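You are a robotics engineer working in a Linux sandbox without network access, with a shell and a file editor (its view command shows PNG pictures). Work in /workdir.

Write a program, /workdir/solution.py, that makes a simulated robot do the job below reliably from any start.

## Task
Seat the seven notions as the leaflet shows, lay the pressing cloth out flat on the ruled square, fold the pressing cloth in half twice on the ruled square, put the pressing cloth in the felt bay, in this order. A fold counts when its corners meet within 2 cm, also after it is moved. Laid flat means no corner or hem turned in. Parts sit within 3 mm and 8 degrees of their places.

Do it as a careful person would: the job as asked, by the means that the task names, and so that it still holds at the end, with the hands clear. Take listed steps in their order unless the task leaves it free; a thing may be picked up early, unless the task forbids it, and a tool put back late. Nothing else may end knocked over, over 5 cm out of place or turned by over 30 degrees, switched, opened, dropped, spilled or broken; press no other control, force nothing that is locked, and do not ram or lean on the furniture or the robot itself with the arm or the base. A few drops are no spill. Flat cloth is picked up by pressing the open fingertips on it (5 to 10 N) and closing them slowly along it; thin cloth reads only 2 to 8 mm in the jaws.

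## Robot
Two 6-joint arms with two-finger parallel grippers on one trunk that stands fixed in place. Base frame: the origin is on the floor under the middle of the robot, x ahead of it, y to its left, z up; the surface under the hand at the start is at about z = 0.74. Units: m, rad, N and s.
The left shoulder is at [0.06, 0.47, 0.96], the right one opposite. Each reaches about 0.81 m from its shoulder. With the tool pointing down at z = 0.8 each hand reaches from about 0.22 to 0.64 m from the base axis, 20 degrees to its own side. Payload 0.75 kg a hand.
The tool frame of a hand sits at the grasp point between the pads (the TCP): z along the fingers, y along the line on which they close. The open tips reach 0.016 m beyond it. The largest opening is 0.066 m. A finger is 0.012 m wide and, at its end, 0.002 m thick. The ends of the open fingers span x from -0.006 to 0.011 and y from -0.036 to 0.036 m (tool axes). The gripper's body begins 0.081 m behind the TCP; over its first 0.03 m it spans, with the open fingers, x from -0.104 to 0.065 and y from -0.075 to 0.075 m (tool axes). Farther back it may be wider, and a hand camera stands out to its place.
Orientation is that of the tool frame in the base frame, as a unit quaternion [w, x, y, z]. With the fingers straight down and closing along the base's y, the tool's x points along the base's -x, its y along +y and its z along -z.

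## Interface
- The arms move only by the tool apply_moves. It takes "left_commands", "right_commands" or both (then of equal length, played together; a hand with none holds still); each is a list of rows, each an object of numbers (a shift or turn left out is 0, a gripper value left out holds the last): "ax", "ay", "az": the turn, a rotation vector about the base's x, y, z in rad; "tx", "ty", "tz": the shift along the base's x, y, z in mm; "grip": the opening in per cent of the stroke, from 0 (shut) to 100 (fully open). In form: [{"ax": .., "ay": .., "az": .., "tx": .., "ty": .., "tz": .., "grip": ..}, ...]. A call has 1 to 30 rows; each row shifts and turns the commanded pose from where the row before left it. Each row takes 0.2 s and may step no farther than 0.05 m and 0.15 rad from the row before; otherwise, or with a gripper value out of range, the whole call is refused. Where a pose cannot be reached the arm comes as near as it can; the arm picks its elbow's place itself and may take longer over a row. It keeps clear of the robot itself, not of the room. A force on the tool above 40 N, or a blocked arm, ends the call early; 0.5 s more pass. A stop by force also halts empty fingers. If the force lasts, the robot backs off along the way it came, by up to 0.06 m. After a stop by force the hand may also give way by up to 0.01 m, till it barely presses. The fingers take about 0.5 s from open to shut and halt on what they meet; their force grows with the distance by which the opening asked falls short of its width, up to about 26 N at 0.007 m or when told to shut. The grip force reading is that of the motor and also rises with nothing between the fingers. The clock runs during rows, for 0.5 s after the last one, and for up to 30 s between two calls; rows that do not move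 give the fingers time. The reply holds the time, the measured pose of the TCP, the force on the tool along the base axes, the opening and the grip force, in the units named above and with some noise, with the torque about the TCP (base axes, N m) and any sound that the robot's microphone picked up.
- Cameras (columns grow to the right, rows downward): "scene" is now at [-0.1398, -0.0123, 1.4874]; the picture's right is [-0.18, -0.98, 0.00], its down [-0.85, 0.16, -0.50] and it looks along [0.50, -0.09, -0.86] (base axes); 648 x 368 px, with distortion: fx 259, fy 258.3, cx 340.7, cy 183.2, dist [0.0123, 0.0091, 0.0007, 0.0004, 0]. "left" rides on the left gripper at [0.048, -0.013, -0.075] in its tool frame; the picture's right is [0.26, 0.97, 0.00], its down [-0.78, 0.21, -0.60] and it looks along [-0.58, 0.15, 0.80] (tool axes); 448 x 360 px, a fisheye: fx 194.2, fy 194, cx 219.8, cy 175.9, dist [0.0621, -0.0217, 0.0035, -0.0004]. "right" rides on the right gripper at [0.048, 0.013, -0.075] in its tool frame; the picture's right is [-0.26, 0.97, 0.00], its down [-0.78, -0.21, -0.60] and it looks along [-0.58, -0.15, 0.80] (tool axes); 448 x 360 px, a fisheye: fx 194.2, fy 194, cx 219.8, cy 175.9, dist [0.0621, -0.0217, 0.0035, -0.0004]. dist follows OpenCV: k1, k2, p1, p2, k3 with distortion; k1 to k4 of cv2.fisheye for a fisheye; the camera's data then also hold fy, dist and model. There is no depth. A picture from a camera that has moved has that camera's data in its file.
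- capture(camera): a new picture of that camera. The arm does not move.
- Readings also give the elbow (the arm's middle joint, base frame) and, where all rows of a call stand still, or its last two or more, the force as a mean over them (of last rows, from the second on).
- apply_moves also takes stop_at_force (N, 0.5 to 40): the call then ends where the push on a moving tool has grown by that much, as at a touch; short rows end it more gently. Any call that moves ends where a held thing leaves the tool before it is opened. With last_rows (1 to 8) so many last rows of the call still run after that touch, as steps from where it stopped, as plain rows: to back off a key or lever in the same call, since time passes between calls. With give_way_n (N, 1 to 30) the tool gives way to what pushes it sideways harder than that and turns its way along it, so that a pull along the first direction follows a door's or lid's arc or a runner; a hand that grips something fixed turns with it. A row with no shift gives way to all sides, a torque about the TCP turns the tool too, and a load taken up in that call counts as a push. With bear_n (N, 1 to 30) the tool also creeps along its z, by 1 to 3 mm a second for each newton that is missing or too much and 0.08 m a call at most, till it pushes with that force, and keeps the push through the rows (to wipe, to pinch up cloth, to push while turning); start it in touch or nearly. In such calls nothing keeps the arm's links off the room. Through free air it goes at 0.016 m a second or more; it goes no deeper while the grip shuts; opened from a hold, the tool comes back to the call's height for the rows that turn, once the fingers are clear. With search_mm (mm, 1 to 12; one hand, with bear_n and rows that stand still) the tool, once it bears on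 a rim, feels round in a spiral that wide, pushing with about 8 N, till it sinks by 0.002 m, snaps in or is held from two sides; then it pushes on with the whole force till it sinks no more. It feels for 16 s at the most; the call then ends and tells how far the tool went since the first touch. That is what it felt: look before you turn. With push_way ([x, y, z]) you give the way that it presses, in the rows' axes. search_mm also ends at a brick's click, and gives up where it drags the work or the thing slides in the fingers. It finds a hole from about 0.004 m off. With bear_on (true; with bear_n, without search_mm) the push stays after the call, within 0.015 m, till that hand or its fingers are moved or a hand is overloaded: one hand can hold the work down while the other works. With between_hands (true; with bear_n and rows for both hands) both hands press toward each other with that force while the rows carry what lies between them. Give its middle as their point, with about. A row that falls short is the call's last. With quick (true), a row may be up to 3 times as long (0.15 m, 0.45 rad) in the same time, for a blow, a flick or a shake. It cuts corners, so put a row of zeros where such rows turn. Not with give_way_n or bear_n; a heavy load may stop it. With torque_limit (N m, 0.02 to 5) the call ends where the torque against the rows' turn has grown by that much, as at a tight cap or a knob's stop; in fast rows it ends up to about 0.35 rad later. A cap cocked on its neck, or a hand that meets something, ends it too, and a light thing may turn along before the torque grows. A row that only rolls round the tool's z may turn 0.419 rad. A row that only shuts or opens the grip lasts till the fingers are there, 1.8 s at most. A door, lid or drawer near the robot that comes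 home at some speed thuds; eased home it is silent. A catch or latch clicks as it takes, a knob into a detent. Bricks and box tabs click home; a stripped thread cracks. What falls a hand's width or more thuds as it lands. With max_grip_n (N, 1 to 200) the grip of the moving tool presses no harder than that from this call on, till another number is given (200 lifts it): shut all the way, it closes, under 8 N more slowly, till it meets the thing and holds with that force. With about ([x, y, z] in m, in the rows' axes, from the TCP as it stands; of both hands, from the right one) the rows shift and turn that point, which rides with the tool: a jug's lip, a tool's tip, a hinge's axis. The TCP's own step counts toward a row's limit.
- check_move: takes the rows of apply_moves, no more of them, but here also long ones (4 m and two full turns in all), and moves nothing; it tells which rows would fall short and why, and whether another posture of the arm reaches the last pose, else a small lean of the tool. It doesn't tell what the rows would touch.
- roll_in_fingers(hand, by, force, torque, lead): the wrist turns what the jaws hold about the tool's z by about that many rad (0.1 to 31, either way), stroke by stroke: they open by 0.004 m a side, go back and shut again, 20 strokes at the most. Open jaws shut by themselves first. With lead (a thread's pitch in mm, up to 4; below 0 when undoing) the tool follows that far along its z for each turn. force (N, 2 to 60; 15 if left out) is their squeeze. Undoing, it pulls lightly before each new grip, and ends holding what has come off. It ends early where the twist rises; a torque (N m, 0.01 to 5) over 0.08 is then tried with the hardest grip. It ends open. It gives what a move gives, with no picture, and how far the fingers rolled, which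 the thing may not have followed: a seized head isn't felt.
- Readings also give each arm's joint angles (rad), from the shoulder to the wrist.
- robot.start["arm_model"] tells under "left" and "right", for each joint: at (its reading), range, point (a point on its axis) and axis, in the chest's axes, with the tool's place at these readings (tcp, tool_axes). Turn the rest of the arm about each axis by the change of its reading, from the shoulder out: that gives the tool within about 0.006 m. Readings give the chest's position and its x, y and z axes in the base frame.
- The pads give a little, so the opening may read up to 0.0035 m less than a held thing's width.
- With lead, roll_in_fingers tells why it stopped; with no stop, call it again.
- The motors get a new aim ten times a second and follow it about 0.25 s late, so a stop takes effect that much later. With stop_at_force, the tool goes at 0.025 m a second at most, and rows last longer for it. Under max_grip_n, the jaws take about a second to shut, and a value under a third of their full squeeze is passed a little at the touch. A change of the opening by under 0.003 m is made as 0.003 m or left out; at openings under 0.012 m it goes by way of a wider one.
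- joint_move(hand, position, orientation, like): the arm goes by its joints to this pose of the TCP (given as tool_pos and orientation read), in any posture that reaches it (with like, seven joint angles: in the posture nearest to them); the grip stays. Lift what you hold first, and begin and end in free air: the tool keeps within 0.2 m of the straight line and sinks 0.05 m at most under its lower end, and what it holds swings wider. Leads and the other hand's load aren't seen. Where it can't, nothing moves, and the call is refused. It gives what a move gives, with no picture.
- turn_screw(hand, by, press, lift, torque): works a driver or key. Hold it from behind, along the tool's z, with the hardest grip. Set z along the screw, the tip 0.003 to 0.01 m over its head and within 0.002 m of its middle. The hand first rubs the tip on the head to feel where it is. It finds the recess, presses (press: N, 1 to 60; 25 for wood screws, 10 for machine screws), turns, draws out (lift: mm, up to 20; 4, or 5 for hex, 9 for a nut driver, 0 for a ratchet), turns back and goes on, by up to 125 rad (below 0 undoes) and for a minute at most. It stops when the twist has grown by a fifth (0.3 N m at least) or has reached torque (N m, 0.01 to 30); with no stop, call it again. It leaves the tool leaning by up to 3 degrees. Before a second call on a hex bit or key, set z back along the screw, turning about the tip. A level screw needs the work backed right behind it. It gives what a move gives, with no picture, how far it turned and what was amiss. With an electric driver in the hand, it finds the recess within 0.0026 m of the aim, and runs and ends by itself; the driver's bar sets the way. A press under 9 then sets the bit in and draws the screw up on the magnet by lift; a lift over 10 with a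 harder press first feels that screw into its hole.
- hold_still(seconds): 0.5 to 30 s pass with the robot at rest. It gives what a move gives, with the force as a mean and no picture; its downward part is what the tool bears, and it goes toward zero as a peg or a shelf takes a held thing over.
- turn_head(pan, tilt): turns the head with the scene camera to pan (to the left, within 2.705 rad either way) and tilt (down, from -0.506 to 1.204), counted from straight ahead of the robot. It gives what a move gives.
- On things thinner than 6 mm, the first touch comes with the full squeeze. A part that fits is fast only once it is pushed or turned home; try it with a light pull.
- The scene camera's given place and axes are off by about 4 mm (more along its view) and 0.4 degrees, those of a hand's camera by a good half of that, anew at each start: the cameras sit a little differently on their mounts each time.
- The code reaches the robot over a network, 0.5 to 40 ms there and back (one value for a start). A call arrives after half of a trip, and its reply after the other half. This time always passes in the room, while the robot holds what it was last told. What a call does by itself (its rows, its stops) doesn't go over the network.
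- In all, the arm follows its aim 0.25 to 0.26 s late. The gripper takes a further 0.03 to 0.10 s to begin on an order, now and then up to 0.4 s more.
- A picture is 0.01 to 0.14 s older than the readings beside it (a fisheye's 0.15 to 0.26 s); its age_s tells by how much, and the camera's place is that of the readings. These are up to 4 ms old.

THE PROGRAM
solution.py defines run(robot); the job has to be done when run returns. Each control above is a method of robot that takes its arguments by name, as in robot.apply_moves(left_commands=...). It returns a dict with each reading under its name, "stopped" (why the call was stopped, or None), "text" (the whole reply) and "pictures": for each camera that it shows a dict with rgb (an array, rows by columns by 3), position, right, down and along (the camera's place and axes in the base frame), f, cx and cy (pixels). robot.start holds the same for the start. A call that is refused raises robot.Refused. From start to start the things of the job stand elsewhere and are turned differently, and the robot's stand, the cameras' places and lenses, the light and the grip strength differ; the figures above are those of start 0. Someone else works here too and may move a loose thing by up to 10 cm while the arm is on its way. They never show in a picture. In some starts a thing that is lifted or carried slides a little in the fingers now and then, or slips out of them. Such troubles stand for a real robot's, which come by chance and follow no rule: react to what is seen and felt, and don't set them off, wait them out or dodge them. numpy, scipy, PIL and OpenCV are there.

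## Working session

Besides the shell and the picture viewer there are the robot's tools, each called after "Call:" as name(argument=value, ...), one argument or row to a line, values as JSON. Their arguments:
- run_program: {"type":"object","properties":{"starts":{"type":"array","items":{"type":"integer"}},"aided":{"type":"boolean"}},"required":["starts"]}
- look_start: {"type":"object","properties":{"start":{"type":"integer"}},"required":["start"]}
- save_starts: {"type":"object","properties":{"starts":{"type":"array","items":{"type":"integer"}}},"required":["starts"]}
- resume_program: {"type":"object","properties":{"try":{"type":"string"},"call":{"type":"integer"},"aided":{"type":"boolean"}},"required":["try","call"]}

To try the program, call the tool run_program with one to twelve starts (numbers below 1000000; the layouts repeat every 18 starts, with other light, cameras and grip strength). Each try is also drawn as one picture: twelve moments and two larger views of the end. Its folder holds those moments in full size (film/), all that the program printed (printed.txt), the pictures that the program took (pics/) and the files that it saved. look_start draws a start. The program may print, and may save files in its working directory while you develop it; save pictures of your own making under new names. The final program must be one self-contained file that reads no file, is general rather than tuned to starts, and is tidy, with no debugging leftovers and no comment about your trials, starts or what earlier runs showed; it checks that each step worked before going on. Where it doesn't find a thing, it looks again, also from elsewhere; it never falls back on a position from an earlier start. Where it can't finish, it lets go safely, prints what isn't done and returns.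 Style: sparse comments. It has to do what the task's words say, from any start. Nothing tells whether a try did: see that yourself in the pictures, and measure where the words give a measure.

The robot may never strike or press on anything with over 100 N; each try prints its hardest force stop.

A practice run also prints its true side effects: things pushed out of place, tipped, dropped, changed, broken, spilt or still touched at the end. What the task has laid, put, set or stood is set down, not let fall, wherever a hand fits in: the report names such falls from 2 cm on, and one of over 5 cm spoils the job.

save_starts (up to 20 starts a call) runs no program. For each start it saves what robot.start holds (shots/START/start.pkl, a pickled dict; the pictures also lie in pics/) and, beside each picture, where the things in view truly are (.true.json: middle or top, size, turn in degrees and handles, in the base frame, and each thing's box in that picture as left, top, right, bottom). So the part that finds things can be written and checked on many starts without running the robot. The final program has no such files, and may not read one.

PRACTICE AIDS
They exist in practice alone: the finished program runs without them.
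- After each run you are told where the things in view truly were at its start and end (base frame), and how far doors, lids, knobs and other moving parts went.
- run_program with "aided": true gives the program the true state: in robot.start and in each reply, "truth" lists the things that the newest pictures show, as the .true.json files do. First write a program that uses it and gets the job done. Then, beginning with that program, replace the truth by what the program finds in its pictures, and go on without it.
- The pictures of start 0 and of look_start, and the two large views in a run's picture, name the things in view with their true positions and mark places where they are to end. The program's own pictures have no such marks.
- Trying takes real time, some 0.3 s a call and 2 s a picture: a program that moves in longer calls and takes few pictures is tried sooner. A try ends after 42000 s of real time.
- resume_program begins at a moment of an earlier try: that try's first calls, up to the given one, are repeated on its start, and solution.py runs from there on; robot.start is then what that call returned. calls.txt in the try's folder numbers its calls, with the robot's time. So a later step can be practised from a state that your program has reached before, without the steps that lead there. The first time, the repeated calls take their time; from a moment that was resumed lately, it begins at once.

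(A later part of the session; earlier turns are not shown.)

View /workdir/view/a.png

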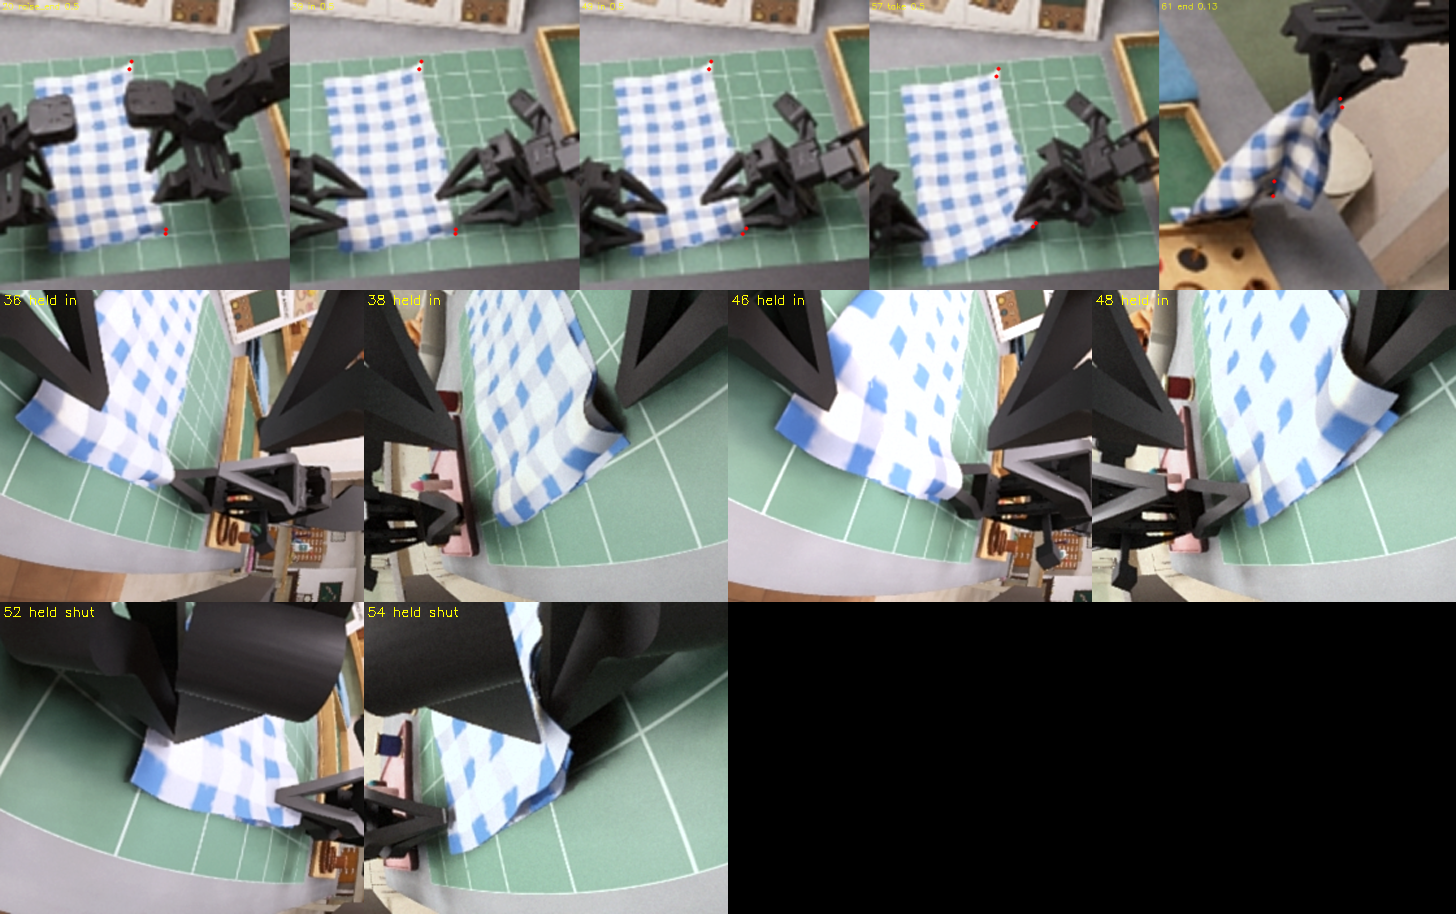

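```bash
cd /workdir; python3 - <<'E'
from dev import *
for r in ('124_start2','124_start11'):
    print([(v.call,v.tag) for v in views(r) if 130<v.call<146])
E
python3 cm.py 124_start2 'range(133,140)'; cp view/a.png view/b.png; python3 cm.py 124_start11 'range(132,141)'; python3 -c "
import cv2,numpy as np
a,b=cv2.imread('view/b.png'),cv2.imread('view/a.png'); cv2.imwrite('view/a.png',np.vstack([a[:500],b[:500]]))"
```

```text
[(133, 'scene survey<tell'), (134, 'flat'), (137, 'L first_fold<chain'), (140, 'scene survey<tell'), (141, 'fold1')]
[(132, 'scene survey<tell'), (133, 'flat'), (136, 'L first_fold<chain'), (138, 'R first_fold<chain')]
```

View /workdir/view/a.png

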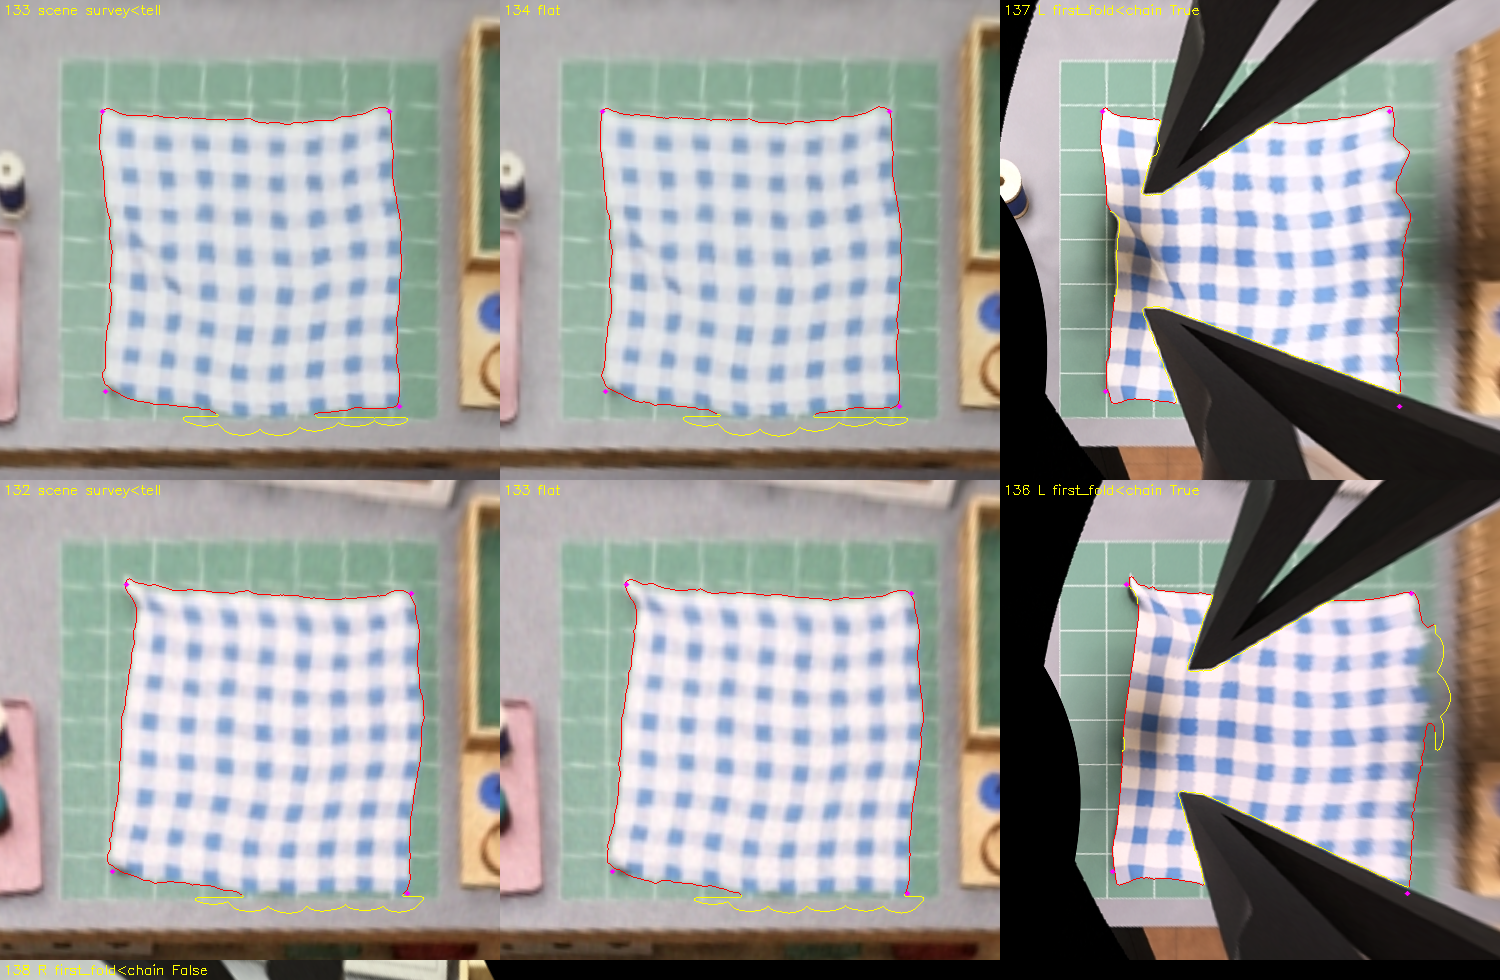

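```bash
cd /workdir; cat src/f_notions.py
```

```text
OVERHEAD = 0.835
PITCHES = (0, -0.15, 0.15, -0.3, 0.3, -0.45, 0.45, -0.6)
# Places and yaws from the middle of the ruled square.
LOOKOUTS = {"left": [(-0.07, 0.32, 0.2, -0.2), (-0.07, 0.44, 0.2, -0.2), (0.02, 0.27, 0.2, -0.3), (-0.12, 0.44, 0.16, -1.5),
                     (-0.12, 0.32, 0.16, -1.3), (-0.08, 0.17, 0.2, -0.6), (0.04, 0.24, 0.16, -0.3), (-0.12, 0.26, 0.16, 0.9),
                     (0.0, 0.46, 0.17, 0.0)],
            "right": [(-0.08, -0.3, 0.19, 0.0), (-0.1, -0.25, 0.2, -0.5), (-0.08, -0.38, 0.2, 0.5), (-0.02, -0.3, 0.24, 0.0),
                      (-0.12, -0.2, 0.17, 1.4), (-0.08, -0.1, 0.2, 0.3), (-0.08, 0.03, 0.2, 0.6), (0.03, -0.08, 0.2, 0.4)]}


def tray_solids(tray, notions):
    """The tray's walls and the things that stand on its board."""
    x, y = BAY_SIZE / 2
    walls = [([-x - 0.007, -y - 0.007], [-x, y + 0.007]), ([x, -y - 0.007], [x + 0.007, y + 0.007]),
             ([-x, -y - 0.007], [x, -y]), ([-x, y], [x, y + 0.007])]
    solids = [Solid(tray, BAY + np.r_[low, -BOARD], BAY + np.r_[high, 0.028]) for low, high in walls]
    for notion in notions:
        empty = (notion.radius + 0.005 if notion.ringed else 0.006, notion.entry)
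        solids.append(post(tray(notion.seat), *((notion.radius + 0.003, notion.height) if notion.seated else empty)))
    return solids


def loose(notions):
    return [notion for notion in notions if not notion.seated and notion.pose is not None]


def obstacles(rig, notions, but):
    others = [notion for notion in notions if notion is not but]
    return surroundings(rig) + [notion.solid() for notion in loose(others)] + tray_solids(rig.tray, others)


def clear_look(rig, arm):
    view = look_on_mat(rig, arm)
    view.clear = in_clear(view)
    return view


def rise_to(arm, z):
    return arm.pose.shifted(UP * max(0, z - tip_of(arm)[2]))


def lookouts(rig, arm, near=None):
    """Takes the hand to its lookouts one by one, those first that are near a given place."""
    rig.make_way(arm)
    poses = [arm.over(rig.mat([x, y, z]), yaw) for x, y, z, yaw in LOOKOUTS[arm.name]]
    for pose in poses if near is None else sorted(poses, key=lambda pose: length((pose.p - near)[:2])):
        rig.go(arm, [rise_to(arm, OVERHEAD), pose], within=0.02)
        yield


def floor_plan(rig):
    """Where loose notions may stand."""
    plan = Plan((0.18, rig.mat.p[0] + 0.2), rig.mat.p[1] + np.array([-0.52, 0.62]), 0.0015, TABLE + 0.003)
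    plan.points[(np.abs(rig.tray.local(plan.points)[..., :2]) < [0.18, 0.125]).all(-1), 2] = rig.tray.p[2]
    plan.points[(np.abs(rig.mat.local(plan.points)[..., :2]) < [0.18, 0.17]).all(-1) & (plan.points[..., 2] < TABLE + BOARD), 2] = TABLE
    return plan


def identify(notions, views, plan):
    """Places those notions anew that were not known or whose old place these views show; False if some are missing."""
    sought = [notion for notion in notions if not notion.seated and (notion.pose is None or any(map(notion.in_sight, views)))]
    taken = [notion for notion in notions if notion not in sought]

    def place(notion, colour, least):
        poses = [pose for rating, pose in sightings(notion, views, plan, 30)
                 if rating * 0.5 ** sum(length(pose.p - p) < 0.015 for p in notion.missed_at) > least
                 and all(length((pose.p - other.pose.p)[:2]) > 0.8 * (other.radius + notion.radius) for other in taken)
                 and (not notion.thread or thread_colour(views, pose.p) == colour)]
        notion.pose = poses[0] if poses else None
        taken.extend([notion] * bool(poses))

    for notion in sorted(sought, key=lambda notion: -notion.radius):
        place(notion, notion.thread, 0.21 if len(views) < 8 else 0.12)
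    reels = [notion for notion in sought if notion.thread and notion.pose is None]
    if len(reels) == 1 and len(views) > 4:
        place(reels[0], None, 0.35)
    return len(taken) == len(notions)


def find_notions(rig, notions, near=None):
    """Looks from more and more places while loose notions are missing."""
    views, plan = [], floor_plan(rig)
    for arm in rig.arms[::-1 if near is not None and near[1] < rig.mat.p[1] + 0.18 else 1]:
        rig.let_go([arm], OPENING, 1)
        for _ in lookouts(rig, arm, near):
            views.append(clear_look(rig, arm))
            if len(views) >= 2 + (near is None) and identify(notions, views, plan):
                return


def spot(notion, view, within=0.02):
    """The notion's pose if the view shows it standing about where it was."""
    x, y, z = notion.pose.p
    plan = Plan((x - 0.04 - within, x + 0.04 + within), (y - 0.04 - within, y + 0.04 + within), 0.001, z)
    for _, pose in sightings(notion, [view], plan, 3):
        if length(pose.p - notion.pose.p) < within:
            return pose
    fits = [notion.fit(view, view.clear, notion.pose.shifted(UP * z), [0.003, 0.003, 0.002, 0, 0, 0], [8, 5, 3, 2]) for z in (0, -0.005, 0.005)]
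    return next((fit.pose for fit in fits if fit.shown > 0.7 and fit.share > 0.65), None)


def holding(hold, foot, yaw):
    """The hand's pose that stands what it holds at this place."""
    return Pose(foot, turn(UP * yaw)) * hold.inverse()


def ways(arm, hold, foot, width, solids):
    """The yaws at which the hand fits in at this place, each after its cost, the easiest first."""
    options = []
    for swing in np.radians(np.arange(-150, 151, 10)):
        pose = holding(hold, foot, arm.outward(foot) + swing)
        room = clearance(pose, width, solids) if arm.reaches(pose) else 0
        if room > 0:
            options.append((0.1 * swing ** 2 + 3 * max(0, 1 - room / 0.012) ** 2, arm.outward(foot) + swing))
    return sorted(options)


def plan_pick(arm, notion, goal, solids, twist=None):
    """The easiest hold and yaw for taking the notion so that it can be stood at the goal, turned by the twist."""
    options = []
    for pitch in PITCHES:
        R = tool_axes(0.0, [pitch, 0])
        hold = Pose(UP * notion.waist - R @ [0, 0, TIP - (notion.waist - notion.tips) / np.cos(pitch)], R).inverse()
        puts = ways(arm, hold, goal, 2 * notion.radius + 0.01, solids)
        takes = ways(arm, hold, notion.pose.p, 2 * notion.radius + 0.014, solids) if puts else []
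        options += [(a + b + 3 * abs(pitch), hold, take) for (a, take), (b, put) in itertools.product(takes, puts)
                    if twist is None or abs(wrap(put - take - twist)) < 0.09]
        if any(cost < 0.3 + 3 * abs(pitch) for cost, _, _ in options):
            break
    return min(options, key=lambda option: option[0])[1:] if options else None


def holds(arm, notion):
    return 1.45 * notion.radius - 0.002 < arm.width < 2 * notion.radius + 0.003


def check_hold(arm, notion, view):
    """Measures how the notion sits between the fingers; False if it is not there."""
    if not holds(arm, notion):
        return False
    hand, clear = view.pose * view.mount.inverse(), np.ones_like(view.clear)
    fit = notion.fit(view, clear, hand * notion.hold, [0.002, 0.0005, 0.002, 0.002, notion.height / 2, 0], [5, 3, 2, 2])
    if fit.share < 0.7:
        fits = [notion.fit(view, clear, hand * notion.hold * Pose([x, 0, z], turn([0, tilt, 0])), [0.004, 0.0005, 0.004, 0.002, 0.1, 0], [8, 5, 3, 2])
                for x, z, tilt in lattice([-0.004, 0, 0.004], [0.005, 0, -0.005, -0.01], [-0.2, 0, 0.2])]
        fits = [other for other in fits if abs((hand.local(other.pose(UP * notion.waist)) - notion.hold(UP * notion.waist))[0]) < 0.007]
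        fit = max([fit] + fits, key=lambda other: other.share + 0.18 * (other is fit))
    if fit.share > 0.5:
        notion.hold = hand.inverse() * fit.pose
    notion.pose = hand * notion.hold
    notion.fitted = fit
    return True


def approach(rig, arm, notion, choose):
    """Takes the open hand to just over the notion while looking at it; gives the hold and yaw, or None."""
    height, last = OVERHEAD - notion.pose.p[2], None
    for _ in range(6):
        way = choose()
        if way is None:
            return None
        goal = holding(way[0], notion.pose.p, way[1])
        near = last is not None and length(last.p - goal.p) < 0.005 and length(last.twist_to(goal)[3:]) < 0.2
        if near and height < notion.height + 0.011:
            return way
        if near:
            height = notion.height + 0.01
            rig.go(arm, goal.shifted(UP * (height - notion.tips)), 0.015, min(2 * notion.radius + 0.022, OPENING), 0.002)
        else:
            height = OVERHEAD - notion.pose.p[2]
            rig.go(arm, [rise_to(arm, OVERHEAD), goal.shifted(UP * (height - notion.tips))], width=OPENING, within=0.006)
        view, last = clear_look(rig, arm), goal
        seen = spot(notion, view)
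        if seen is None:
            notion.missed_at.append(notion.pose.p)
            return None
        notion.pose = Pose(at_height(seen.p, notion.pose.p[2]), seen.R)
        if notion.cue is yellow and notion.tab is None:
            notion.tab = tab_bearing(view, seen)
    return None


def pick_up(rig, arm, notion, choose):
    rig.make_way(arm)
    way = approach(rig, arm, notion, choose)
    if way is None:
        return False
    hold, yaw = way
    pose, opening = holding(hold, notion.pose.p, yaw), min(2 * notion.radius + 0.014, OPENING)
    if rig.move({arm: [pose.shifted(UP * (notion.height - notion.tips + 0.006)), pose]}, 0.007, {arm: opening}):
        rig.settle({arm: pose}, 0.0018, 3)
        rig.grip({arm: 2 * notion.radius - 0.003}, 4)
        rig.grip({arm: 0.0}, 2)
        notion.hold = arm.pose.inverse() * Pose(notion.pose.p, turn(UP * yaw))
        notion.hold.p[1] = 0
        notion.tab = None if notion.tab is None else notion.tab - yaw
        rig.move({arm: arm.pose.shifted(UP * 0.015)}, 0.008)
        if check_hold(arm, notion, clear_look(rig, arm)):
            return True
    rig.let_go([arm], opening)
    return False


def carry(rig, arm, notion, goal, solids):
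    """Takes the held notion to above the goal, no higher than what lies between asks for."""
    points = np.concatenate([hand_points(arm.width), notion.hold(notion.points)])
    for level in np.arange(max((goal * notion.hold).p[2], TABLE + 0.022), 0.84, 0.01):
        route = [pose.shifted(UP * max(0, level - (pose * notion.hold).p[2])) for pose in (arm.pose, goal)]
        if all(solid.gap(arm.between(*route, t)(points)) > 0.02 for t in np.linspace(0, 1, 25) for solid in solids if solid is not PLATFORM):
            break
    return rig.go(arm, route, 0.022, within=0.004) and holds(arm, notion)


def release(rig, arm, notion):
    rig.grip({arm: arm.width + 0.003}, 3)
    rig.let_go([arm], 2 * notion.radius + 0.009, 2)
    rig.move({arm: [arm.pose.shifted(UP * (notion.height - notion.tips + 0.004)), rise_to(arm, OVERHEAD)]}, 0.012)


def relay_place(rig, solids):
    """A free crossing of the ruling that both hands reach."""
    aim = np.array([max(0.31, rig.mat.p[0] - 0.15), min(0.0, rig.mat.p[1] + 0.15), TABLE])
    return min(rig.mat(lattice(*np.outer(MAT, np.arange(-3, 4) / 8), [0])),
               key=lambda p: length(p - aim) + 5 * max(0, 0.06 - min(solid.gap(p[None] + UP * 0.01) for solid in solids)))


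def stand_at_relay(rig, arm, notion, solids):
    place = relay_place(rig, solids)
    for _ in range(3):
        options = ways(arm, notion.hold, place, arm.width + 0.012, solids)
        yaw = options[0][1] if options else arm.outward(place)
        if not (carry(rig, arm, notion, holding(notion.hold, place + UP * 0.01, yaw), solids) and check_hold(arm, notion, clear_look(rig, arm))):
            return False
        if notion.pose.R[2, 2] > 0.97:
            break
    rig.go(arm, holding(notion.hold, place + UP * 0.006, yaw), 0.01, within=0.003)
    rig.move({arm: holding(notion.hold, place - UP * 0.0005, yaw)}, 0.003)
    release(rig, arm, notion)
    notion.pose = Pose(place, np.eye(3))
    return True


def hand_over(rig, arm, notion, notions):
    """Stands the notion on the ruled square, where the right hand takes it best."""
    solids = obstacles(rig, notions, notion)
    return (pick_up(rig, arm, notion, lambda: plan_pick(arm, notion, relay_place(rig, solids), solids))
            and stand_at_relay(rig, arm, notion, solids))


def look_at_tray(rig, notions, held=None):
    """The view of the right camera with the tray's pose in it, which also checks what the hand holds."""
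    view = clear_look(rig, rig.right)
    if held and not check_hold(rig.right, held, view):
        return view, None
    hidden = [held.pose(held.points)] if held else []
    hidden += [notion.pose(notion.points) for notion in notions if notion.seated]
    tray = see_tray(view, rig.tray, hidden)
    if tray is not None:
        rig.tray = flat_pose(0, 0, bearing(tray.R[:, 0]), TABLE + BOARD)
        rig.tray.p[:2] = (tray([-0.12, 0, 0]) - rig.tray([-0.12, 0, 0]))[:2]
        for notion in notions:
            if notion.seated:
                notion.pose = rig.tray * Pose(notion.seat, np.eye(3))
    return view, tray


def find_tray(rig, notions):
    if not any(look_at_tray(rig, notions)[1] for _ in lookouts(rig, rig.right)):
        raise Failed("the fitting tray was not found")


def off_seat(rig, notion, notions):
    """Where the held notion's foot is from its seat and how much it tilts, with the seat's place; None if unseen."""
    tray = look_at_tray(rig, notions, notion)[1]
    if tray is None:
        return None
    seat = tray(notion.seat)
    return notion.pose.p - seat, length(np.cross(notion.pose.R[:, 2], tray.R[:, 2])), seat


def line_up(rig, notion, notions, yaw, aim):
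    """Brings the held notion to this offset from its seat and gives the seat's place; None if that is not near."""
    for _ in range(4):
        seen = off_seat(rig, notion, notions)
        if seen is None or length((seen[0] - aim)[:2]) > 0.015:
            return None
        off, tilt, seat = seen
        print("   off", (1e3 * off).round(1), round(np.degrees(tilt), 1), (1e3 * notion.hold.p).round(1), round(notion.fitted.share, 2))
        if length((off - aim)[:2]) < 0.002 and abs((off - aim)[2]) < 0.004 and tilt < 0.05:
            break
        rig.go(rig.right, holding(notion.hold, seat + aim, yaw), 0.008, within=0.0012)
    return seat


def insert(rig, notion, notions, yaw):
    """Lowers the notion onto its seat; where it catches on the way in, it is tried a little aside."""
    arm = rig.right
    for aside in [np.zeros(3)] * 2 + list(0.0015 * heading(np.array([0, 2, 1, 3]) * np.pi / 2)):
        seat = line_up(rig, notion, notions, yaw, aside + UP * (notion.entry + 0.007))
        if seat is None:
            return False
        rig.move({arm: [holding(notion.hold, seat + aside + UP * (notion.entry + z), yaw) for z in (0.003, -0.005)]}, 0.0025)
        seen = off_seat(rig, notion, notions)
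        if seen is None:
            return False
        off, tilt, seat = seen
        print("   in ", (1e3 * off).round(1), round(np.degrees(tilt), 1), (1e3 * notion.hold.p).round(1), round(notion.fitted.share, 2), arm.force)
        if off[2] < notion.entry - 0.0025 and length(off[:2]) < 0.0035 and tilt < (0.17 if notion.ringed else 0.09):
            tips = (tip_of(arm) - notion.pose.p)[2]
            low = max(0.0015, notion.ringed * (notion.entry + 0.002 - tips))
            if off[2] > low + 0.001:
                rig.move({arm: arm.pose.shifted(UP * (low - off[2]))}, 0.004)
            print("   down", (1e3 * ((arm.pose * notion.hold).p - seat)).round(1), arm.force)
            return True
        rig.move({arm: arm.pose.shifted(UP * (notion.entry + 0.007 - off[2]))}, 0.005)
    return False


def sits_home(rig, notion, notions):
    notion.seated, notion.pose = True, rig.tray * Pose(notion.seat, np.eye(3))
    view, tray = look_at_tray(rig, notions)
    home = (tray or rig.tray) * Pose(notion.seat, np.eye(3))
    fit = notion.fit(view, view.clear, home, [0.002, 0.002, 0.0003, 0.02, 0.02, 0], [5, 3, 2, 2], notion.ringed * (notion.entry + 0.003) - 0.001)
    off = home.local(fit.pose(UP * notion.height / 2)) - UP * notion.height / 2
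    tilt = length(np.cross(fit.pose.R[:, 2], home.R[:, 2]))
    print("   home", (1e3 * off).round(1), round(np.degrees(tilt), 1), round(fit.share, 2), tray is not None)
    notion.seated = fit.share > 0.4 and length(off[:2]) < 0.0045 and off[2] < 0.006 and tilt < 0.14
    return notion.seated


def plan_seating(rig, notion, solids):
    """The tape measure's tab is to face the tray's front, as on the leaflet."""
    twist = None if notion.tab is None else bearing(-rig.tray.R[:, 0]) - notion.tab
    return plan_pick(rig.right, notion, rig.tray(notion.seat), solids, twist)


def seat_notion(rig, notion, notions):
    arm, solids = rig.right, obstacles(rig, notions, notion)
    if not pick_up(rig, arm, notion, lambda: plan_seating(rig, notion, solids)):
        return False
    for _ in range(3):
        seat, solids = rig.tray(notion.seat), obstacles(rig, notions, notion)
        options = ways(arm, notion.hold, seat, arm.width + 0.009, solids)
        if not options:
            return False
        yaw = options[0][1]
        if notion.tab is not None:
            wanted = bearing(-rig.tray.R[:, 0]) - notion.tab
            yaw = wanted if any(abs(wrap(wanted - option[1])) < 0.18 for option in options) else yaw
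        above = holding(notion.hold, seat + UP * (notion.entry + 0.008), yaw)
        if not carry(rig, arm, notion, above, solids + [Solid(rig.tray, [-0.18, -0.125, -BOARD], [0.18, 0.125, 0.03])]):
            return False
        if insert(rig, notion, notions, yaw):
            release(rig, arm, notion)
            return sits_home(rig, notion, notions)
        if not holds(arm, notion) or length(rig.tray(notion.seat) - seat) < 0.01:
            return False
    return False


def seat_notions(rig):
    notions = the_notions()
    find_tray(rig, notions)
    for notion in notions:
        near, relayed = None, False
        for _ in range(10):
            if notion.pose is None:
                find_notions(rig, notions, near)
            if notion.pose is None:
                break
            notion.tab = None
            arm = rig.right if length(rig.right.lean_to_reach(notion.pose.p + UP * 0.03)) == 0 else rig.left
            if relayed or (arm is rig.right and notion.cue is not yellow and plan_seating(rig, notion, obstacles(rig, notions, notion))):
                arm, relayed = rig.right, False
                if seat_notion(rig, notion, notions):
                    break
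            else:
                relayed = hand_over(rig, arm, notion, notions)
            if not relayed and notion.hold is not None and holds(arm, notion):
                relayed = stand_at_relay(rig, arm, notion, obstacles(rig, notions, notion))
            if not relayed:
                near, notion.pose = arm.pose.p, None
            if arm is rig.right and not relayed:
                find_tray(rig, notions)
        if not notion.seated:
            raise Failed(f"the {notion.name} could not be seated")
    return notions
```

```bash
cd /workdir; python3 - <<'E'
import re
def sub(f,a,b):
    s=open(f).read(); assert a in s,(f,a); open(f,'w').write(s.replace(a,b))
sub('src/d_cloth_sight.py','''    def band_edge(self, p, inward):
        """The nearest point along the hem at which a blue band begins or ends, as one does in its middle."""
        along = np.cross(UP, inward)
''','''    def blue_side(self, way):
        """This direction or its opposite, whichever leads to the hem that begins with a blue band."""
        border = self.mask & ~ndimage.binary_erosion(self.mask, disc(int(0.012 / self.plan.cell)))
        u = (self.plan.points[border] - self.plan.points[self.mask].mean(0)) @ way
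        return way * np.sign(self.blue[border][u > 0.11].mean() - self.blue[border][u < -0.11].mean())

    def band_edge(self, p, inward, blue_side):
        """The nearest point along the hem at which a blue band ends toward the blue side, as one does in its middle."""
        along = np.cross(UP, inward) * np.sign(np.cross(UP, inward) @ blue_side)
''')
sub('src/d_cloth_sight.py','''        shifts = wrap(np.arctan2(b, a) * CHECK / (2 * np.pi) + np.array([-0.5, 0.5]) * BAND, CHECK)
        return p + along * min(shifts, key=abs) * (np.hypot(a, b) > 0.04)
''','''        return p + along * wrap(np.arctan2(b, a) * CHECK / (2 * np.pi) + BAND / 2, CHECK) * (np.hypot(a, b) > 0.04)
''')
sub('src/g_cloth.py','[0] + 0.12\n','[0] + 0.132\n')
sub('src/h_fold.py','''def first_fold(rig, corners):
    crease =''','''def first_fold(rig):
    whole = survey(rig)
    corners = whole.sheet()
    crease =''')
sub('src/h_fold.py','''        cloth, inward = ClothMap(look_on_mat(rig, arm), rig.mat, 0.001), arm.side * crease.along
        hem = cloth.hem_near(guess, inward)
        if hem is None:
            return False
        ends.append(cloth.band_edge(hem, inward))
''','''        close, inward = ClothMap(look_on_mat(rig, arm), rig.mat, 0.001), arm.side * crease.along
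        cloth = close if close.view.sure and close.hem_near(guess, inward) is not None else whole
        hem = cloth.hem_near(guess, inward)
        if hem is None:
            return False
        ends.append(cloth.band_edge(hem, inward, whole.blue_side(crease.ahead)))
''')
sub('src/h_fold.py','''            lean = np.interp(width, [0.02, OPENING], [0.9, self.LEAN])
            return {arm: self.leaning(arm, near[arm] + self.FROM_END * self.ahead + depth * way + UP * z, lean, width)
''','''            return {arm: self.leaning(arm, near[arm] + self.FROM_END * self.ahead + depth * way + UP * z,
                                      np.interp(width, [0.02, OPENING], [0.9, self.LEANS[arm.name]]), width)
''')
sub('src/h_fold.py','    LEAN = 1.08\n','    LEANS = {"left": 1.0, "right": 1.08}\n')
s=open('src/f_notions.py').read()
s=re.sub(r'\n *print\("   .*','',s).replace("    notion.fitted = fit\n","")
s+='''

def make_room(rig, notions):
    """Notes where the filled tray stands, and moves the cloth's place aside if the tray is on the ruled square."""
    rig.fixtures = tray_solids(rig.tray, notions)
    edge = rig.mat.local(rig.tray(lattice([-0.18, 0.18], [0.125], [0])))[:, 1].max()
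    rig.cloth_y = np.clip(edge + 0.18, 0, 0.035)
'''
open('src/f_notions.py','w').write(s)
sub('devhook.py',"    return dict(mat=","    return dict(clock=SPY.clock,tray=rig.tray and (rig.tray.p.tolist(),rig.tray.R.tolist()),mat=")
sub('devhook.py',"def restore(rig,s):\n","def restore(rig,s):\n    global NOTIONS\n    NOTIONS=[]\n    if s.get('tray'):\n        rig.tray=Pose(*s['tray']); NOTIONS=the_notions()\n        for n in NOTIONS: n.seated=True; n.pose=rig.tray*Pose(n.seat,np.eye(3))\n        make_room(rig,NOTIONS)\n")
sub('build.py','''        S=pickle.load(open(glob.glob(f'/workdir/runs/{sys.argv[2]}*/log.pkl')[0],'rb'))[1]
        src+="STATE="+repr(S[max(S)])+"\\n"
''','''        A=[pickle.load(open(f,'rb'))[1] for r in sys.argv[2].split(',') for f in glob.glob(f'/workdir/runs/{r}*/log.pkl')]
        src+="STATE="+repr(A[0][max(A[0])])+"\\nSTATES_AT="+repr({s['clock']:s for S in A for s in S.values() if 'clock' in s})+"\\n"
''')
sub('common.py',"restore(rig,STATE);","restore(rig,STATES_AT.get(robot.start['clock'],STATE)); print('state known',robot.start['clock'] in STATES_AT);")
sub('e66.py',"    if S<=0: print","    global NOTIONS\n    if S<0: NOTIONS=seat_notions(rig); make_room(rig,NOTIONS); mark(rig,'seated'); BRIEF2.append(f'{SPY.n} seated {rig.cloth_y:.3f}')\n    if S<=0: print")
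sub('e66.py',"first_fold(rig,C)","first_fold(rig)")
sub('e66.py',"find_tray(rig,[])","find_tray(rig,NOTIONS)")
sub('e66.py',"after(Crease,'take');","say('lay_out'); say('take_two_corners'); after(Crease,'take');")
E
grep -n "sure" src/c_mat.py; grep -n "def see_tray" -A32 src/e_tray_sight.py | head -50; python3 - <<'E'
import sys; sys.argv=['x']
import subprocess; subprocess.run('cd /workdir; python3 build.py',shell=True)
from dev import *
for r,c in (('124_start2',133),('124_start11',132),('124_start1',115),('124_start7',120),('124_start13',119)):
    v=[v for v in views(r) if v.call==c][0]; m=ClothMap(v,v.mat); C=m.sheet(); b=m.blue_side(v.mat.R[:,0])
    T=np.array(v.truth['pressing cloth']['own_corners'])+v.mat.p-v.truth['ruled square']['top']
    print(r,b.round(1),[(1e3*(m.band_edge(m.hem_near((C[i].p+C[j].p)/2,w),w,b)-(T[k]+T[l])/2)).round() for i,j,k,l,w in ((0,3,0,1,-v.mat.R[:,1]),(1,2,2,3,v.mat.R[:,1]))])
E
```

```text
93:    fit.view.sure = fit.good.sum() > 70 and fit.good.sum() > 0.7 * np.isfinite(fit.miss).sum()
94:    if not fit.view.sure:
95:        view.sure = False
130:            known += look_on_mat(rig, arm).sure
116:def see_tray(view, tray, hidden=()):
117-    """Looks for the tray where it was, then anywhere; None if it is not seen."""
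118-    clear = in_clear(view, hidden)
119-    fit = None if tray is None else fit_tray(view, clear, tray, [5, 3, 2, 2])
120-    if fit is None or not fit.sure:
121-        guess = search_tray(view, clear)
122-        if guess is None:
123-            return None
124-        fits = [fit_tray(view, clear, guess.shifted(shift), [8, 5, 3, 2]) for shift in lattice(*[[-0.006, 0, 0.006]] * 2, [0])]
125-        fit = fit_tray(view, clear, max(fits, key=lambda fit: fit.near).pose, [2, 2])
126-    return fit.pose if fit.sure else None
124_start2 [-1.  0. -0.] [array([ -0.,  -7., -10.]), array([ 3., -6., -1.])]
124_start11 [-1. -0. -0.] [array([ -2.,  -2., -12.]), array([  2., -10.,  -1.])]
124_start1 [-1. -0. -0.] [array([  0.,  -1., -11.]), array([ 4., -5., -1.])]
124_start7 [-1.  0. -0.] [array([ -4.,  -2., -14.]), array([ 2., -7., -1.])]
124_start13 [-1. -0. -0.] [array([ -3.,  -5., -10.]), array([  4., -15.,  -1.])]
```

```bash
cd /workdir; python3 - <<'E'
s=open('e66.py').read()
s=s.replace("    if S<=2<=E: C=tell(rig,'flat'); print(first_fold(rig))","    if S<=2<=E:\n        C=tell(rig,'flat')\n        if not first_fold(rig): rig.let_go(rig.arms,0.03); E=0")
s=s.replace("    if S<=4<=E: C=tell(rig,'turned'); print(second_fold(rig,C))","    if S<=4<=E:\n        C=tell(rig,'turned')\n        if not second_fold(rig,C): rig.let_go(rig.arms,0.03); E=0")
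s=s.replace("if length(a-b)<0.1)","if length(a-b)<0.1); g=g[-1:] if len(g)>2 else g")
open('e66.py','w').write(s)
E
./p.sh e66.py '' 'Q=dict(first=-1,brief=1)'
```

```text
(no output)
```

Call:
run_program(
  starts=[2,3,5,9,11,16],
  aided=true,
)

```text
start 2: the program ran to its end; ended at 1086 s after 690 calls; force stops 0; side effects: none; picture: runs/126_start2/film.png
truly, at the start (base frame, m): blue cotton reel middle [0.504, 0.128, 0.76], turned -159.0 degrees; red cotton reel middle [0.417, 0.139, 0.764], turned 53.0 degrees; black cotton reel middle [0.287, 0.176, 0.764], turned 87.0 degrees; tailors thimble middle [0.336, 0.159, 0.755], turned -97.0 degrees; round tape measure middle [0.391, 0.29, 0.755], turned 160.0 degrees; little pincushion middle [0.298, 0.286, 0.763], turned 33.0 degrees; chalk pen middle [0.301, 0.13, 0.776], turned -168.0 degrees; pressing cloth middle [0.57, 0.291, 0.756], its own corners [[0.523, 0.396, 0.741], [0.51, 0.25, 0.74], [0.628, 0.237, 0.741], [0.639, 0.386, 0.741]], 30% lying open; ruled square top [0.45, -0.13, 0.74], turned -90.0 degrees; felt bay top [0.525, -0.465, 0.748], turned -90.0 degrees; pink notions tray middle [0.362, 0.234, 0.746], turned -92.0 degrees
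truly, at the end (base frame, m): blue cotton reel middle [0.364, -0.377, 0.768], turned 125.0 degrees; red cotton reel middle [0.365, -0.438, 0.768], turned -61.0 degrees; black cotton reel middle [0.365, -0.497, 0.768], turned 55.0 degrees; tailors thimble middle [0.365, -0.558, 0.759], turned 107.0 degrees; round tape measure middle [0.305, -0.388, 0.759], turned -89.0 degrees; little pincushion middle [0.306, -0.473, 0.767], turned -52.0 degrees; chalk pen middle [0.307, -0.553, 0.78], turned 105.0 degrees; pressing cloth middle [0.523, -0.091, 0.744], its own corners [[0.591, -0.164, 0.743], [0.586, -0.157, 0.741], [0.601, -0.158, 0.748], [0.6, -0.159, 0.747]], 28% lying open; ruled square top [0.45, -0.13, 0.74], turned -90.0 degrees; felt bay top [0.518, -0.466, 0.748], turned -90.0 degrees; wooden fitting tray middle [0.453, -0.467, 0.758], turned -90.0 degrees; pink notions tray middle [0.362, 0.234, 0.746], turned -92.0 degrees
489 seated 0.000 | 565 laid 1.0 [] | 594 flat 1.0 [] | 619 fold1 0.52 [5, 15] | 632 turned 0.52 [5, 13] | 690 end 0.28 [16]

start 3: the program ran to its end; ended at 1059 s after 658 calls; force stops 0; side effects: none; picture: runs/126_start3/film.png
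truly, at the start (base frame, m): blue cotton reel middle [0.334, 0.115, 0.764], turned -46.0 degrees; red cotton reel middle [0.315, 0.236, 0.764], turned -20.0 degrees; black cotton reel middle [0.345, 0.179, 0.764], turned -22.0 degrees; tailors thimble middle [0.392, 0.263, 0.755], turned -48.0 degrees; round tape measure middle [0.455, 0.065, 0.751], turned -150.0 degrees; little pincushion middle [0.266, 0.125, 0.763], turned 104.0 degrees; chalk pen middle [0.252, 0.062, 0.776], turned -48.0 degrees; pressing cloth middle [0.52, 0.241, 0.756], its own corners [[0.473, 0.346, 0.741], [0.46, 0.2, 0.74], [0.578, 0.187, 0.741], [0.589, 0.336, 0.741]], 30% lying open; ruled square top [0.4, -0.18, 0.74], turned -90.0 degrees; felt bay top [0.475, -0.515, 0.748], turned -90.0 degrees; pink notions tray middle [0.312, 0.165, 0.746], turned -90.0 degrees; leaflet middle [0.701, -0.163, 0.873], turned -93.0 degrees; wooden fitting tray middle [0.41, -0.515, 0.758], turned -90.0 degrees
truly, at the end (base frame, m): blue cotton reel middle [0.321, -0.426, 0.768], turned 120.0 degrees; red cotton reel middle [0.321, -0.486, 0.768], turned -150.0 degrees; black cotton reel middle [0.321, -0.545, 0.768], turned -144.0 degrees; tailors thimble middle [0.32, -0.606, 0.759], turned 168.0 degrees; round tape measure middle [0.262, -0.435, 0.759], turned -90.0 degrees; little pincushion middle [0.262, -0.52, 0.767], turned 28.0 degrees; chalk pen middle [0.262, -0.601, 0.78], turned -138.0 degrees; pressing cloth middle [0.399, -0.139, 0.743], its own corners [[0.55, -0.212, 0.743], [0.548, -0.208, 0.741], [0.266, -0.206, 0.741], [0.266, -0.203, 0.742]], 49% lying open; ruled square top [0.4, -0.18, 0.74], turned -90.0 degrees; felt bay top [0.474, -0.515, 0.748], turned -90.0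 degrees; wooden fitting tray middle [0.409, -0.515, 0.758], turned -90.0 degrees; pink notions tray middle [0.31, 0.159, 0.746], turned -91.0 degrees
488 seated 0.000 | 562 laid 0.99 [] | 591 flat 0.97 [] | 616 fold1 0.52 [1, 4] | 629 turned 0.51 [1, 5] | 658 end 0.49 [3, 4]

start 5: the program ran to its end; ended at 854 s after 601 calls; force stops 0; side effects: none; picture: runs/126_start5/film.png
truly, at the start (base frame, m): blue cotton reel middle [0.321, 0.177, 0.764], turned 115.0 degrees; red cotton reel middle [0.451, 0.204, 0.76], turned -140.0 degrees; black cotton reel middle [0.346, 0.337, 0.764], turned -41.0 degrees; tailors thimble middle [0.394, 0.249, 0.755], turned -153.0 degrees; round tape measure middle [0.272, 0.31, 0.755], turned -87.0 degrees; little pincushion middle [0.252, 0.217, 0.763], turned -31.0 degrees; chalk pen middle [0.322, 0.259, 0.776], turned -27.0 degrees; pressing cloth middle [0.52, 0.341, 0.756], its own corners [[0.473, 0.446, 0.741], [0.46, 0.3, 0.74], [0.578, 0.287, 0.741], [0.589, 0.436, 0.741]], 30% lying open; ruled square top [0.4, -0.08, 0.74], turned -90.0 degrees; felt bay top [0.475, -0.415, 0.748], turned -90.0 degrees; pink notions tray middle [0.316, 0.232, 0.746], turned -87.0 degrees
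truly, at the end (base frame, m): blue cotton reel middle [0.313, -0.326, 0.768], turned 64.0 degrees; red cotton reel middle [0.313, -0.386, 0.768], turned 176.0 degrees; black cotton reel middle [0.313, -0.446, 0.768], turned -179.0 degrees; tailors thimble middle [0.313, -0.507, 0.759], turned 66.0 degrees; round tape measure middle [0.254, -0.336, 0.759], turned -90.0 degrees; little pincushion middle [0.254, -0.421, 0.767], turned -92.0 degrees; chalk pen middle [0.255, -0.501, 0.78], turned -127.0 degrees; pressing cloth middle [0.374, -0.111, 0.747], its own corners [[0.35, 0.089, 0.741], [0.283, -0.143, 0.741], [0.423, -0.202, 0.741], [0.489, -0.144, 0.741]], 67% lying open; ruled square top [0.4, -0.08, 0.74], turned -90.0 degrees; felt bay top [0.467, -0.415, 0.748], turned -90.0 degrees; wooden fitting tray middle [0.402, -0.416, 0.758], turned -90.0 degrees; pink notions tray middle [0.317, 0.227, 0.746], turned -88.0 degrees
545 seated 0.000 | 586 laid 0.67 [87] | 591 flat 0.67 [87] | 601 end 0.67 [87]

start 9: the program ran to its end; ended at 1127 s after 753 calls; force stops 0; side effects: none; picture: runs/126_start9/film.png
truly, at the start (base frame, m): blue cotton reel middle [0.303, 0.128, 0.764], turned -158.0 degrees; red cotton reel middle [0.288, 0.179, 0.764], turned -172.0 degrees; black cotton reel middle [0.456, 0.111, 0.76], turned 163.0 degrees; tailors thimble middle [0.356, 0.145, 0.755], turned -172.0 degrees; round tape measure middle [0.292, 0.275, 0.755], turned 129.0 degrees; little pincushion middle [0.381, 0.22, 0.763], turned 144.0 degrees; chalk pen middle [0.242, 0.127, 0.776], turned -17.0 degrees; pressing cloth middle [0.52, 0.291, 0.756], its own corners [[0.473, 0.396, 0.741], [0.46, 0.25, 0.74], [0.578, 0.237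, 0.741], [0.589, 0.386, 0.741]], 30% lying open; ruled square top [0.4, -0.13, 0.74], turned -90.0 degrees; felt bay top [0.475, -0.465, 0.748], turned -90.0 degrees; pink notions tray middle [0.31, 0.209, 0.746], turned -92.0 degrees; leaflet middle [0.715, -0.148, 0.873], turned -90.0 degrees; wooden fitting tray middle [0.41, -0.465, 0.758], turned -90.0 degrees
truly, at the end (base frame, m): blue cotton reel middle [0.32, -0.375, 0.768], turned 147.0 degrees; red cotton reel middle [0.321, -0.435, 0.768], turned 65.0 degrees; black cotton reel middle [0.321, -0.495, 0.768], turned 34.0 degrees; tailors thimble middle [0.321, -0.555, 0.759], turned 62.0 degrees; round tape measure middle [0.262, -0.386, 0.759], turned -90.0 degrees; little pincushion middle [0.262, -0.47, 0.767], turned 61.0 degrees; chalk pen middle [0.262, -0.55, 0.78], turned -103.0 degrees; pressing cloth middle [0.399, -0.093, 0.742], its own corners [[0.545, -0.166, 0.75], [0.547, -0.165, 0.741], [0.266, -0.155, 0.741], [0.266, -0.159, 0.742]], 50% lying open; ruled square top [0.4, -0.13, 0.74], turned -90.0 degrees; felt bay top [0.474, -0.465, 0.748], turned -90.0 degrees; wooden fitting tray middle [0.409, -0.465, 0.758], turned -90.0 degrees; pink notions tray middle [0.31, 0.209, 0.746], turned -92.0 degrees
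593 seated 0.000 | 656 laid 0.99 [] | 685 flat 1.0 [] | 711 fold1 0.51 [5, 10] | 724 turned 0.52 [6, 10] | 753 end 0.5 [4, 9]

start 11: the program ran to its end; ended at 895 s after 619 calls; force stops 0; side effects: none; picture: runs/126_start11/film.png
truly, at the start (base frame, m): blue cotton reel middle [0.467, 0.17, 0.764], turned -87.0 degrees; red cotton reel middle [0.444, 0.344, 0.764], turned 172.0 degrees; black cotton reel middle [0.424, 0.225, 0.764], turned -81.0 degrees; tailors thimble middle [0.491, 0.253, 0.755], turned -68.0 degrees; round tape measure middle [0.346, 0.37, 0.755], turned 33.0 degrees; little pincushion middle [0.398, 0.175, 0.763], turned 92.0 degrees; chalk pen middle [0.521, 0.198, 0.772], turned 148.0 degrees; pressing cloth middle [0.62, 0.341, 0.756], its own corners [[0.573, 0.446, 0.741], [0.56, 0.3, 0.74], [0.678, 0.287, 0.741], [0.689, 0.436, 0.741]], 30% lying open; ruled square top [0.5, -0.08, 0.74], turned -90.0 degrees; felt bay top [0.575, -0.415, 0.748], turned -90.0 degrees; pink notions tray middle [0.412, 0.264, 0.746], turned -87.0 degrees
truly, at the end (base frame, m): blue cotton reel middle [0.417, -0.326, 0.768], turned -161.0 degrees; red cotton reel middle [0.417, -0.386, 0.768], turned 119.0 degrees; black cotton reel middle [0.417, -0.446, 0.768], turned -64.0 degrees; tailors thimble middle [0.417, -0.507, 0.759], turned 171.0 degrees; round tape measure middle [0.358, -0.337, 0.759], turned -92.0 degrees; little pincushion middle [0.359, -0.422, 0.767], turned 18.0 degrees; chalk pen middle [0.358, -0.502, 0.78], turned 57.0 degrees; pressing cloth middle [0.453, -0.115, 0.745], its own corners [[0.394, 0.067, 0.741], [0.374, -0.163, 0.741], [0.532, -0.239, 0.741], [0.612, -0.007, 0.741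]], 76% lying open; ruled square top [0.5, -0.08, 0.74], turned -90.0 degrees; felt bay top [0.571, -0.416, 0.748], turned -90.0 degrees; wooden fitting tray middle [0.506, -0.416, 0.758], turned -90.0 degrees; pink notions tray middle [0.412, 0.265, 0.746], turned -88.0 degrees
528 seated 0.000 | 596 laid 0.81 [] | 601 flat 0.81 [] | 619 end 0.76 []

start 16: the program ran to its end; ended at 837 s after 545 calls; force stops 0; side effects: visit cloth is still touched; picture: runs/126_start16/film.png
truly, at the start (base frame, m): blue cotton reel middle [0.319, 0.243, 0.764], turned -175.0 degrees; red cotton reel middle [0.39, 0.304, 0.764], turned -32.0 degrees; black cotton reel middle [0.325, 0.3, 0.764], turned -154.0 degrees; tailors thimble middle [0.263, 0.108, 0.755], turned -133.0 degrees; round tape measure middle [0.259, 0.304, 0.755], turned 174.0 degrees; little pincushion middle [0.331, 0.128, 0.763], turned 88.0 degrees; chalk pen middle [0.237, 0.204, 0.776], turned -127.0 degrees; pressing cloth middle [0.519, 0.291, 0.756], its own corners [[0.473, 0.396, 0.741], [0.46, 0.25, 0.74], [0.578, 0.237, 0.741], [0.589, 0.386, 0.741]], 30% lying open; ruled square top [0.4, -0.13, 0.74], turned -90.0 degrees; felt bay top [0.475, -0.465, 0.748], turned -90.0 degrees; pink notions tray middle [0.321, 0.198, 0.746], turned -87.0 degrees
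truly, at the end (base frame, m): blue cotton reel middle [0.319, -0.374, 0.768], turned 142.0 degrees; red cotton reel middle [0.319, -0.435, 0.768], turned -158.0 degrees; black cotton reel middle [0.319, -0.495, 0.768], turned 69.0 degrees; tailors thimble middle [0.319, -0.555, 0.759], turned 143.0 degrees; round tape measure middle [0.26, -0.386, 0.759], turned -89.0 degrees; little pincushion middle [0.261, -0.47, 0.767], turned 9.0 degrees; chalk pen middle [0.261, -0.55, 0.78], turned 143.0 degrees; pressing cloth middle [0.378, 0.472, 0.836], its own corners [[0.325, 0.498, 1.036], [0.298, 0.515, 0.777], [0.464, 0.349, 0.741], [0.335, 0.51, 0.757]], 25% lying open; ruled square top [0.4, -0.13, 0.74], turned -90.0 degrees; felt bay top [0.472, -0.464, 0.748], turned -90.0 degrees; wooden fitting tray middle [0.407, -0.465, 0.758], turned -90.0 degrees; pink notions tray middle [0.321, 0.198, 0.746], turned -87.0 degrees
477 seated 0.000 | 538 laid 0.25 [47] | 543 flat 0.25 [43]
Traceback (most recent call last):
  File "solution.py", line 2168, in devrun
    try: body(SPY)
         ~~~~^^^^^
  File "solution.py", line 2315, in body
    try: chain(robot)
         ~~~~~^^^^^^^
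  File "solution.py", line 2328, in chain
    if not first_fold(rig): rig.let_go(rig.arms,0.03); E=0
           ~~~~~~~~~~^^^^^
  File "solution.py", line 1945, in first_fold
    crease = Crease(rig, (corners[0].p + corners[3].p) / 2, (corners[1].p + corners[2].p) / 2)
                          ~~~~~~~^^^
TypeError: 'NoneType' object is not subscriptable
```

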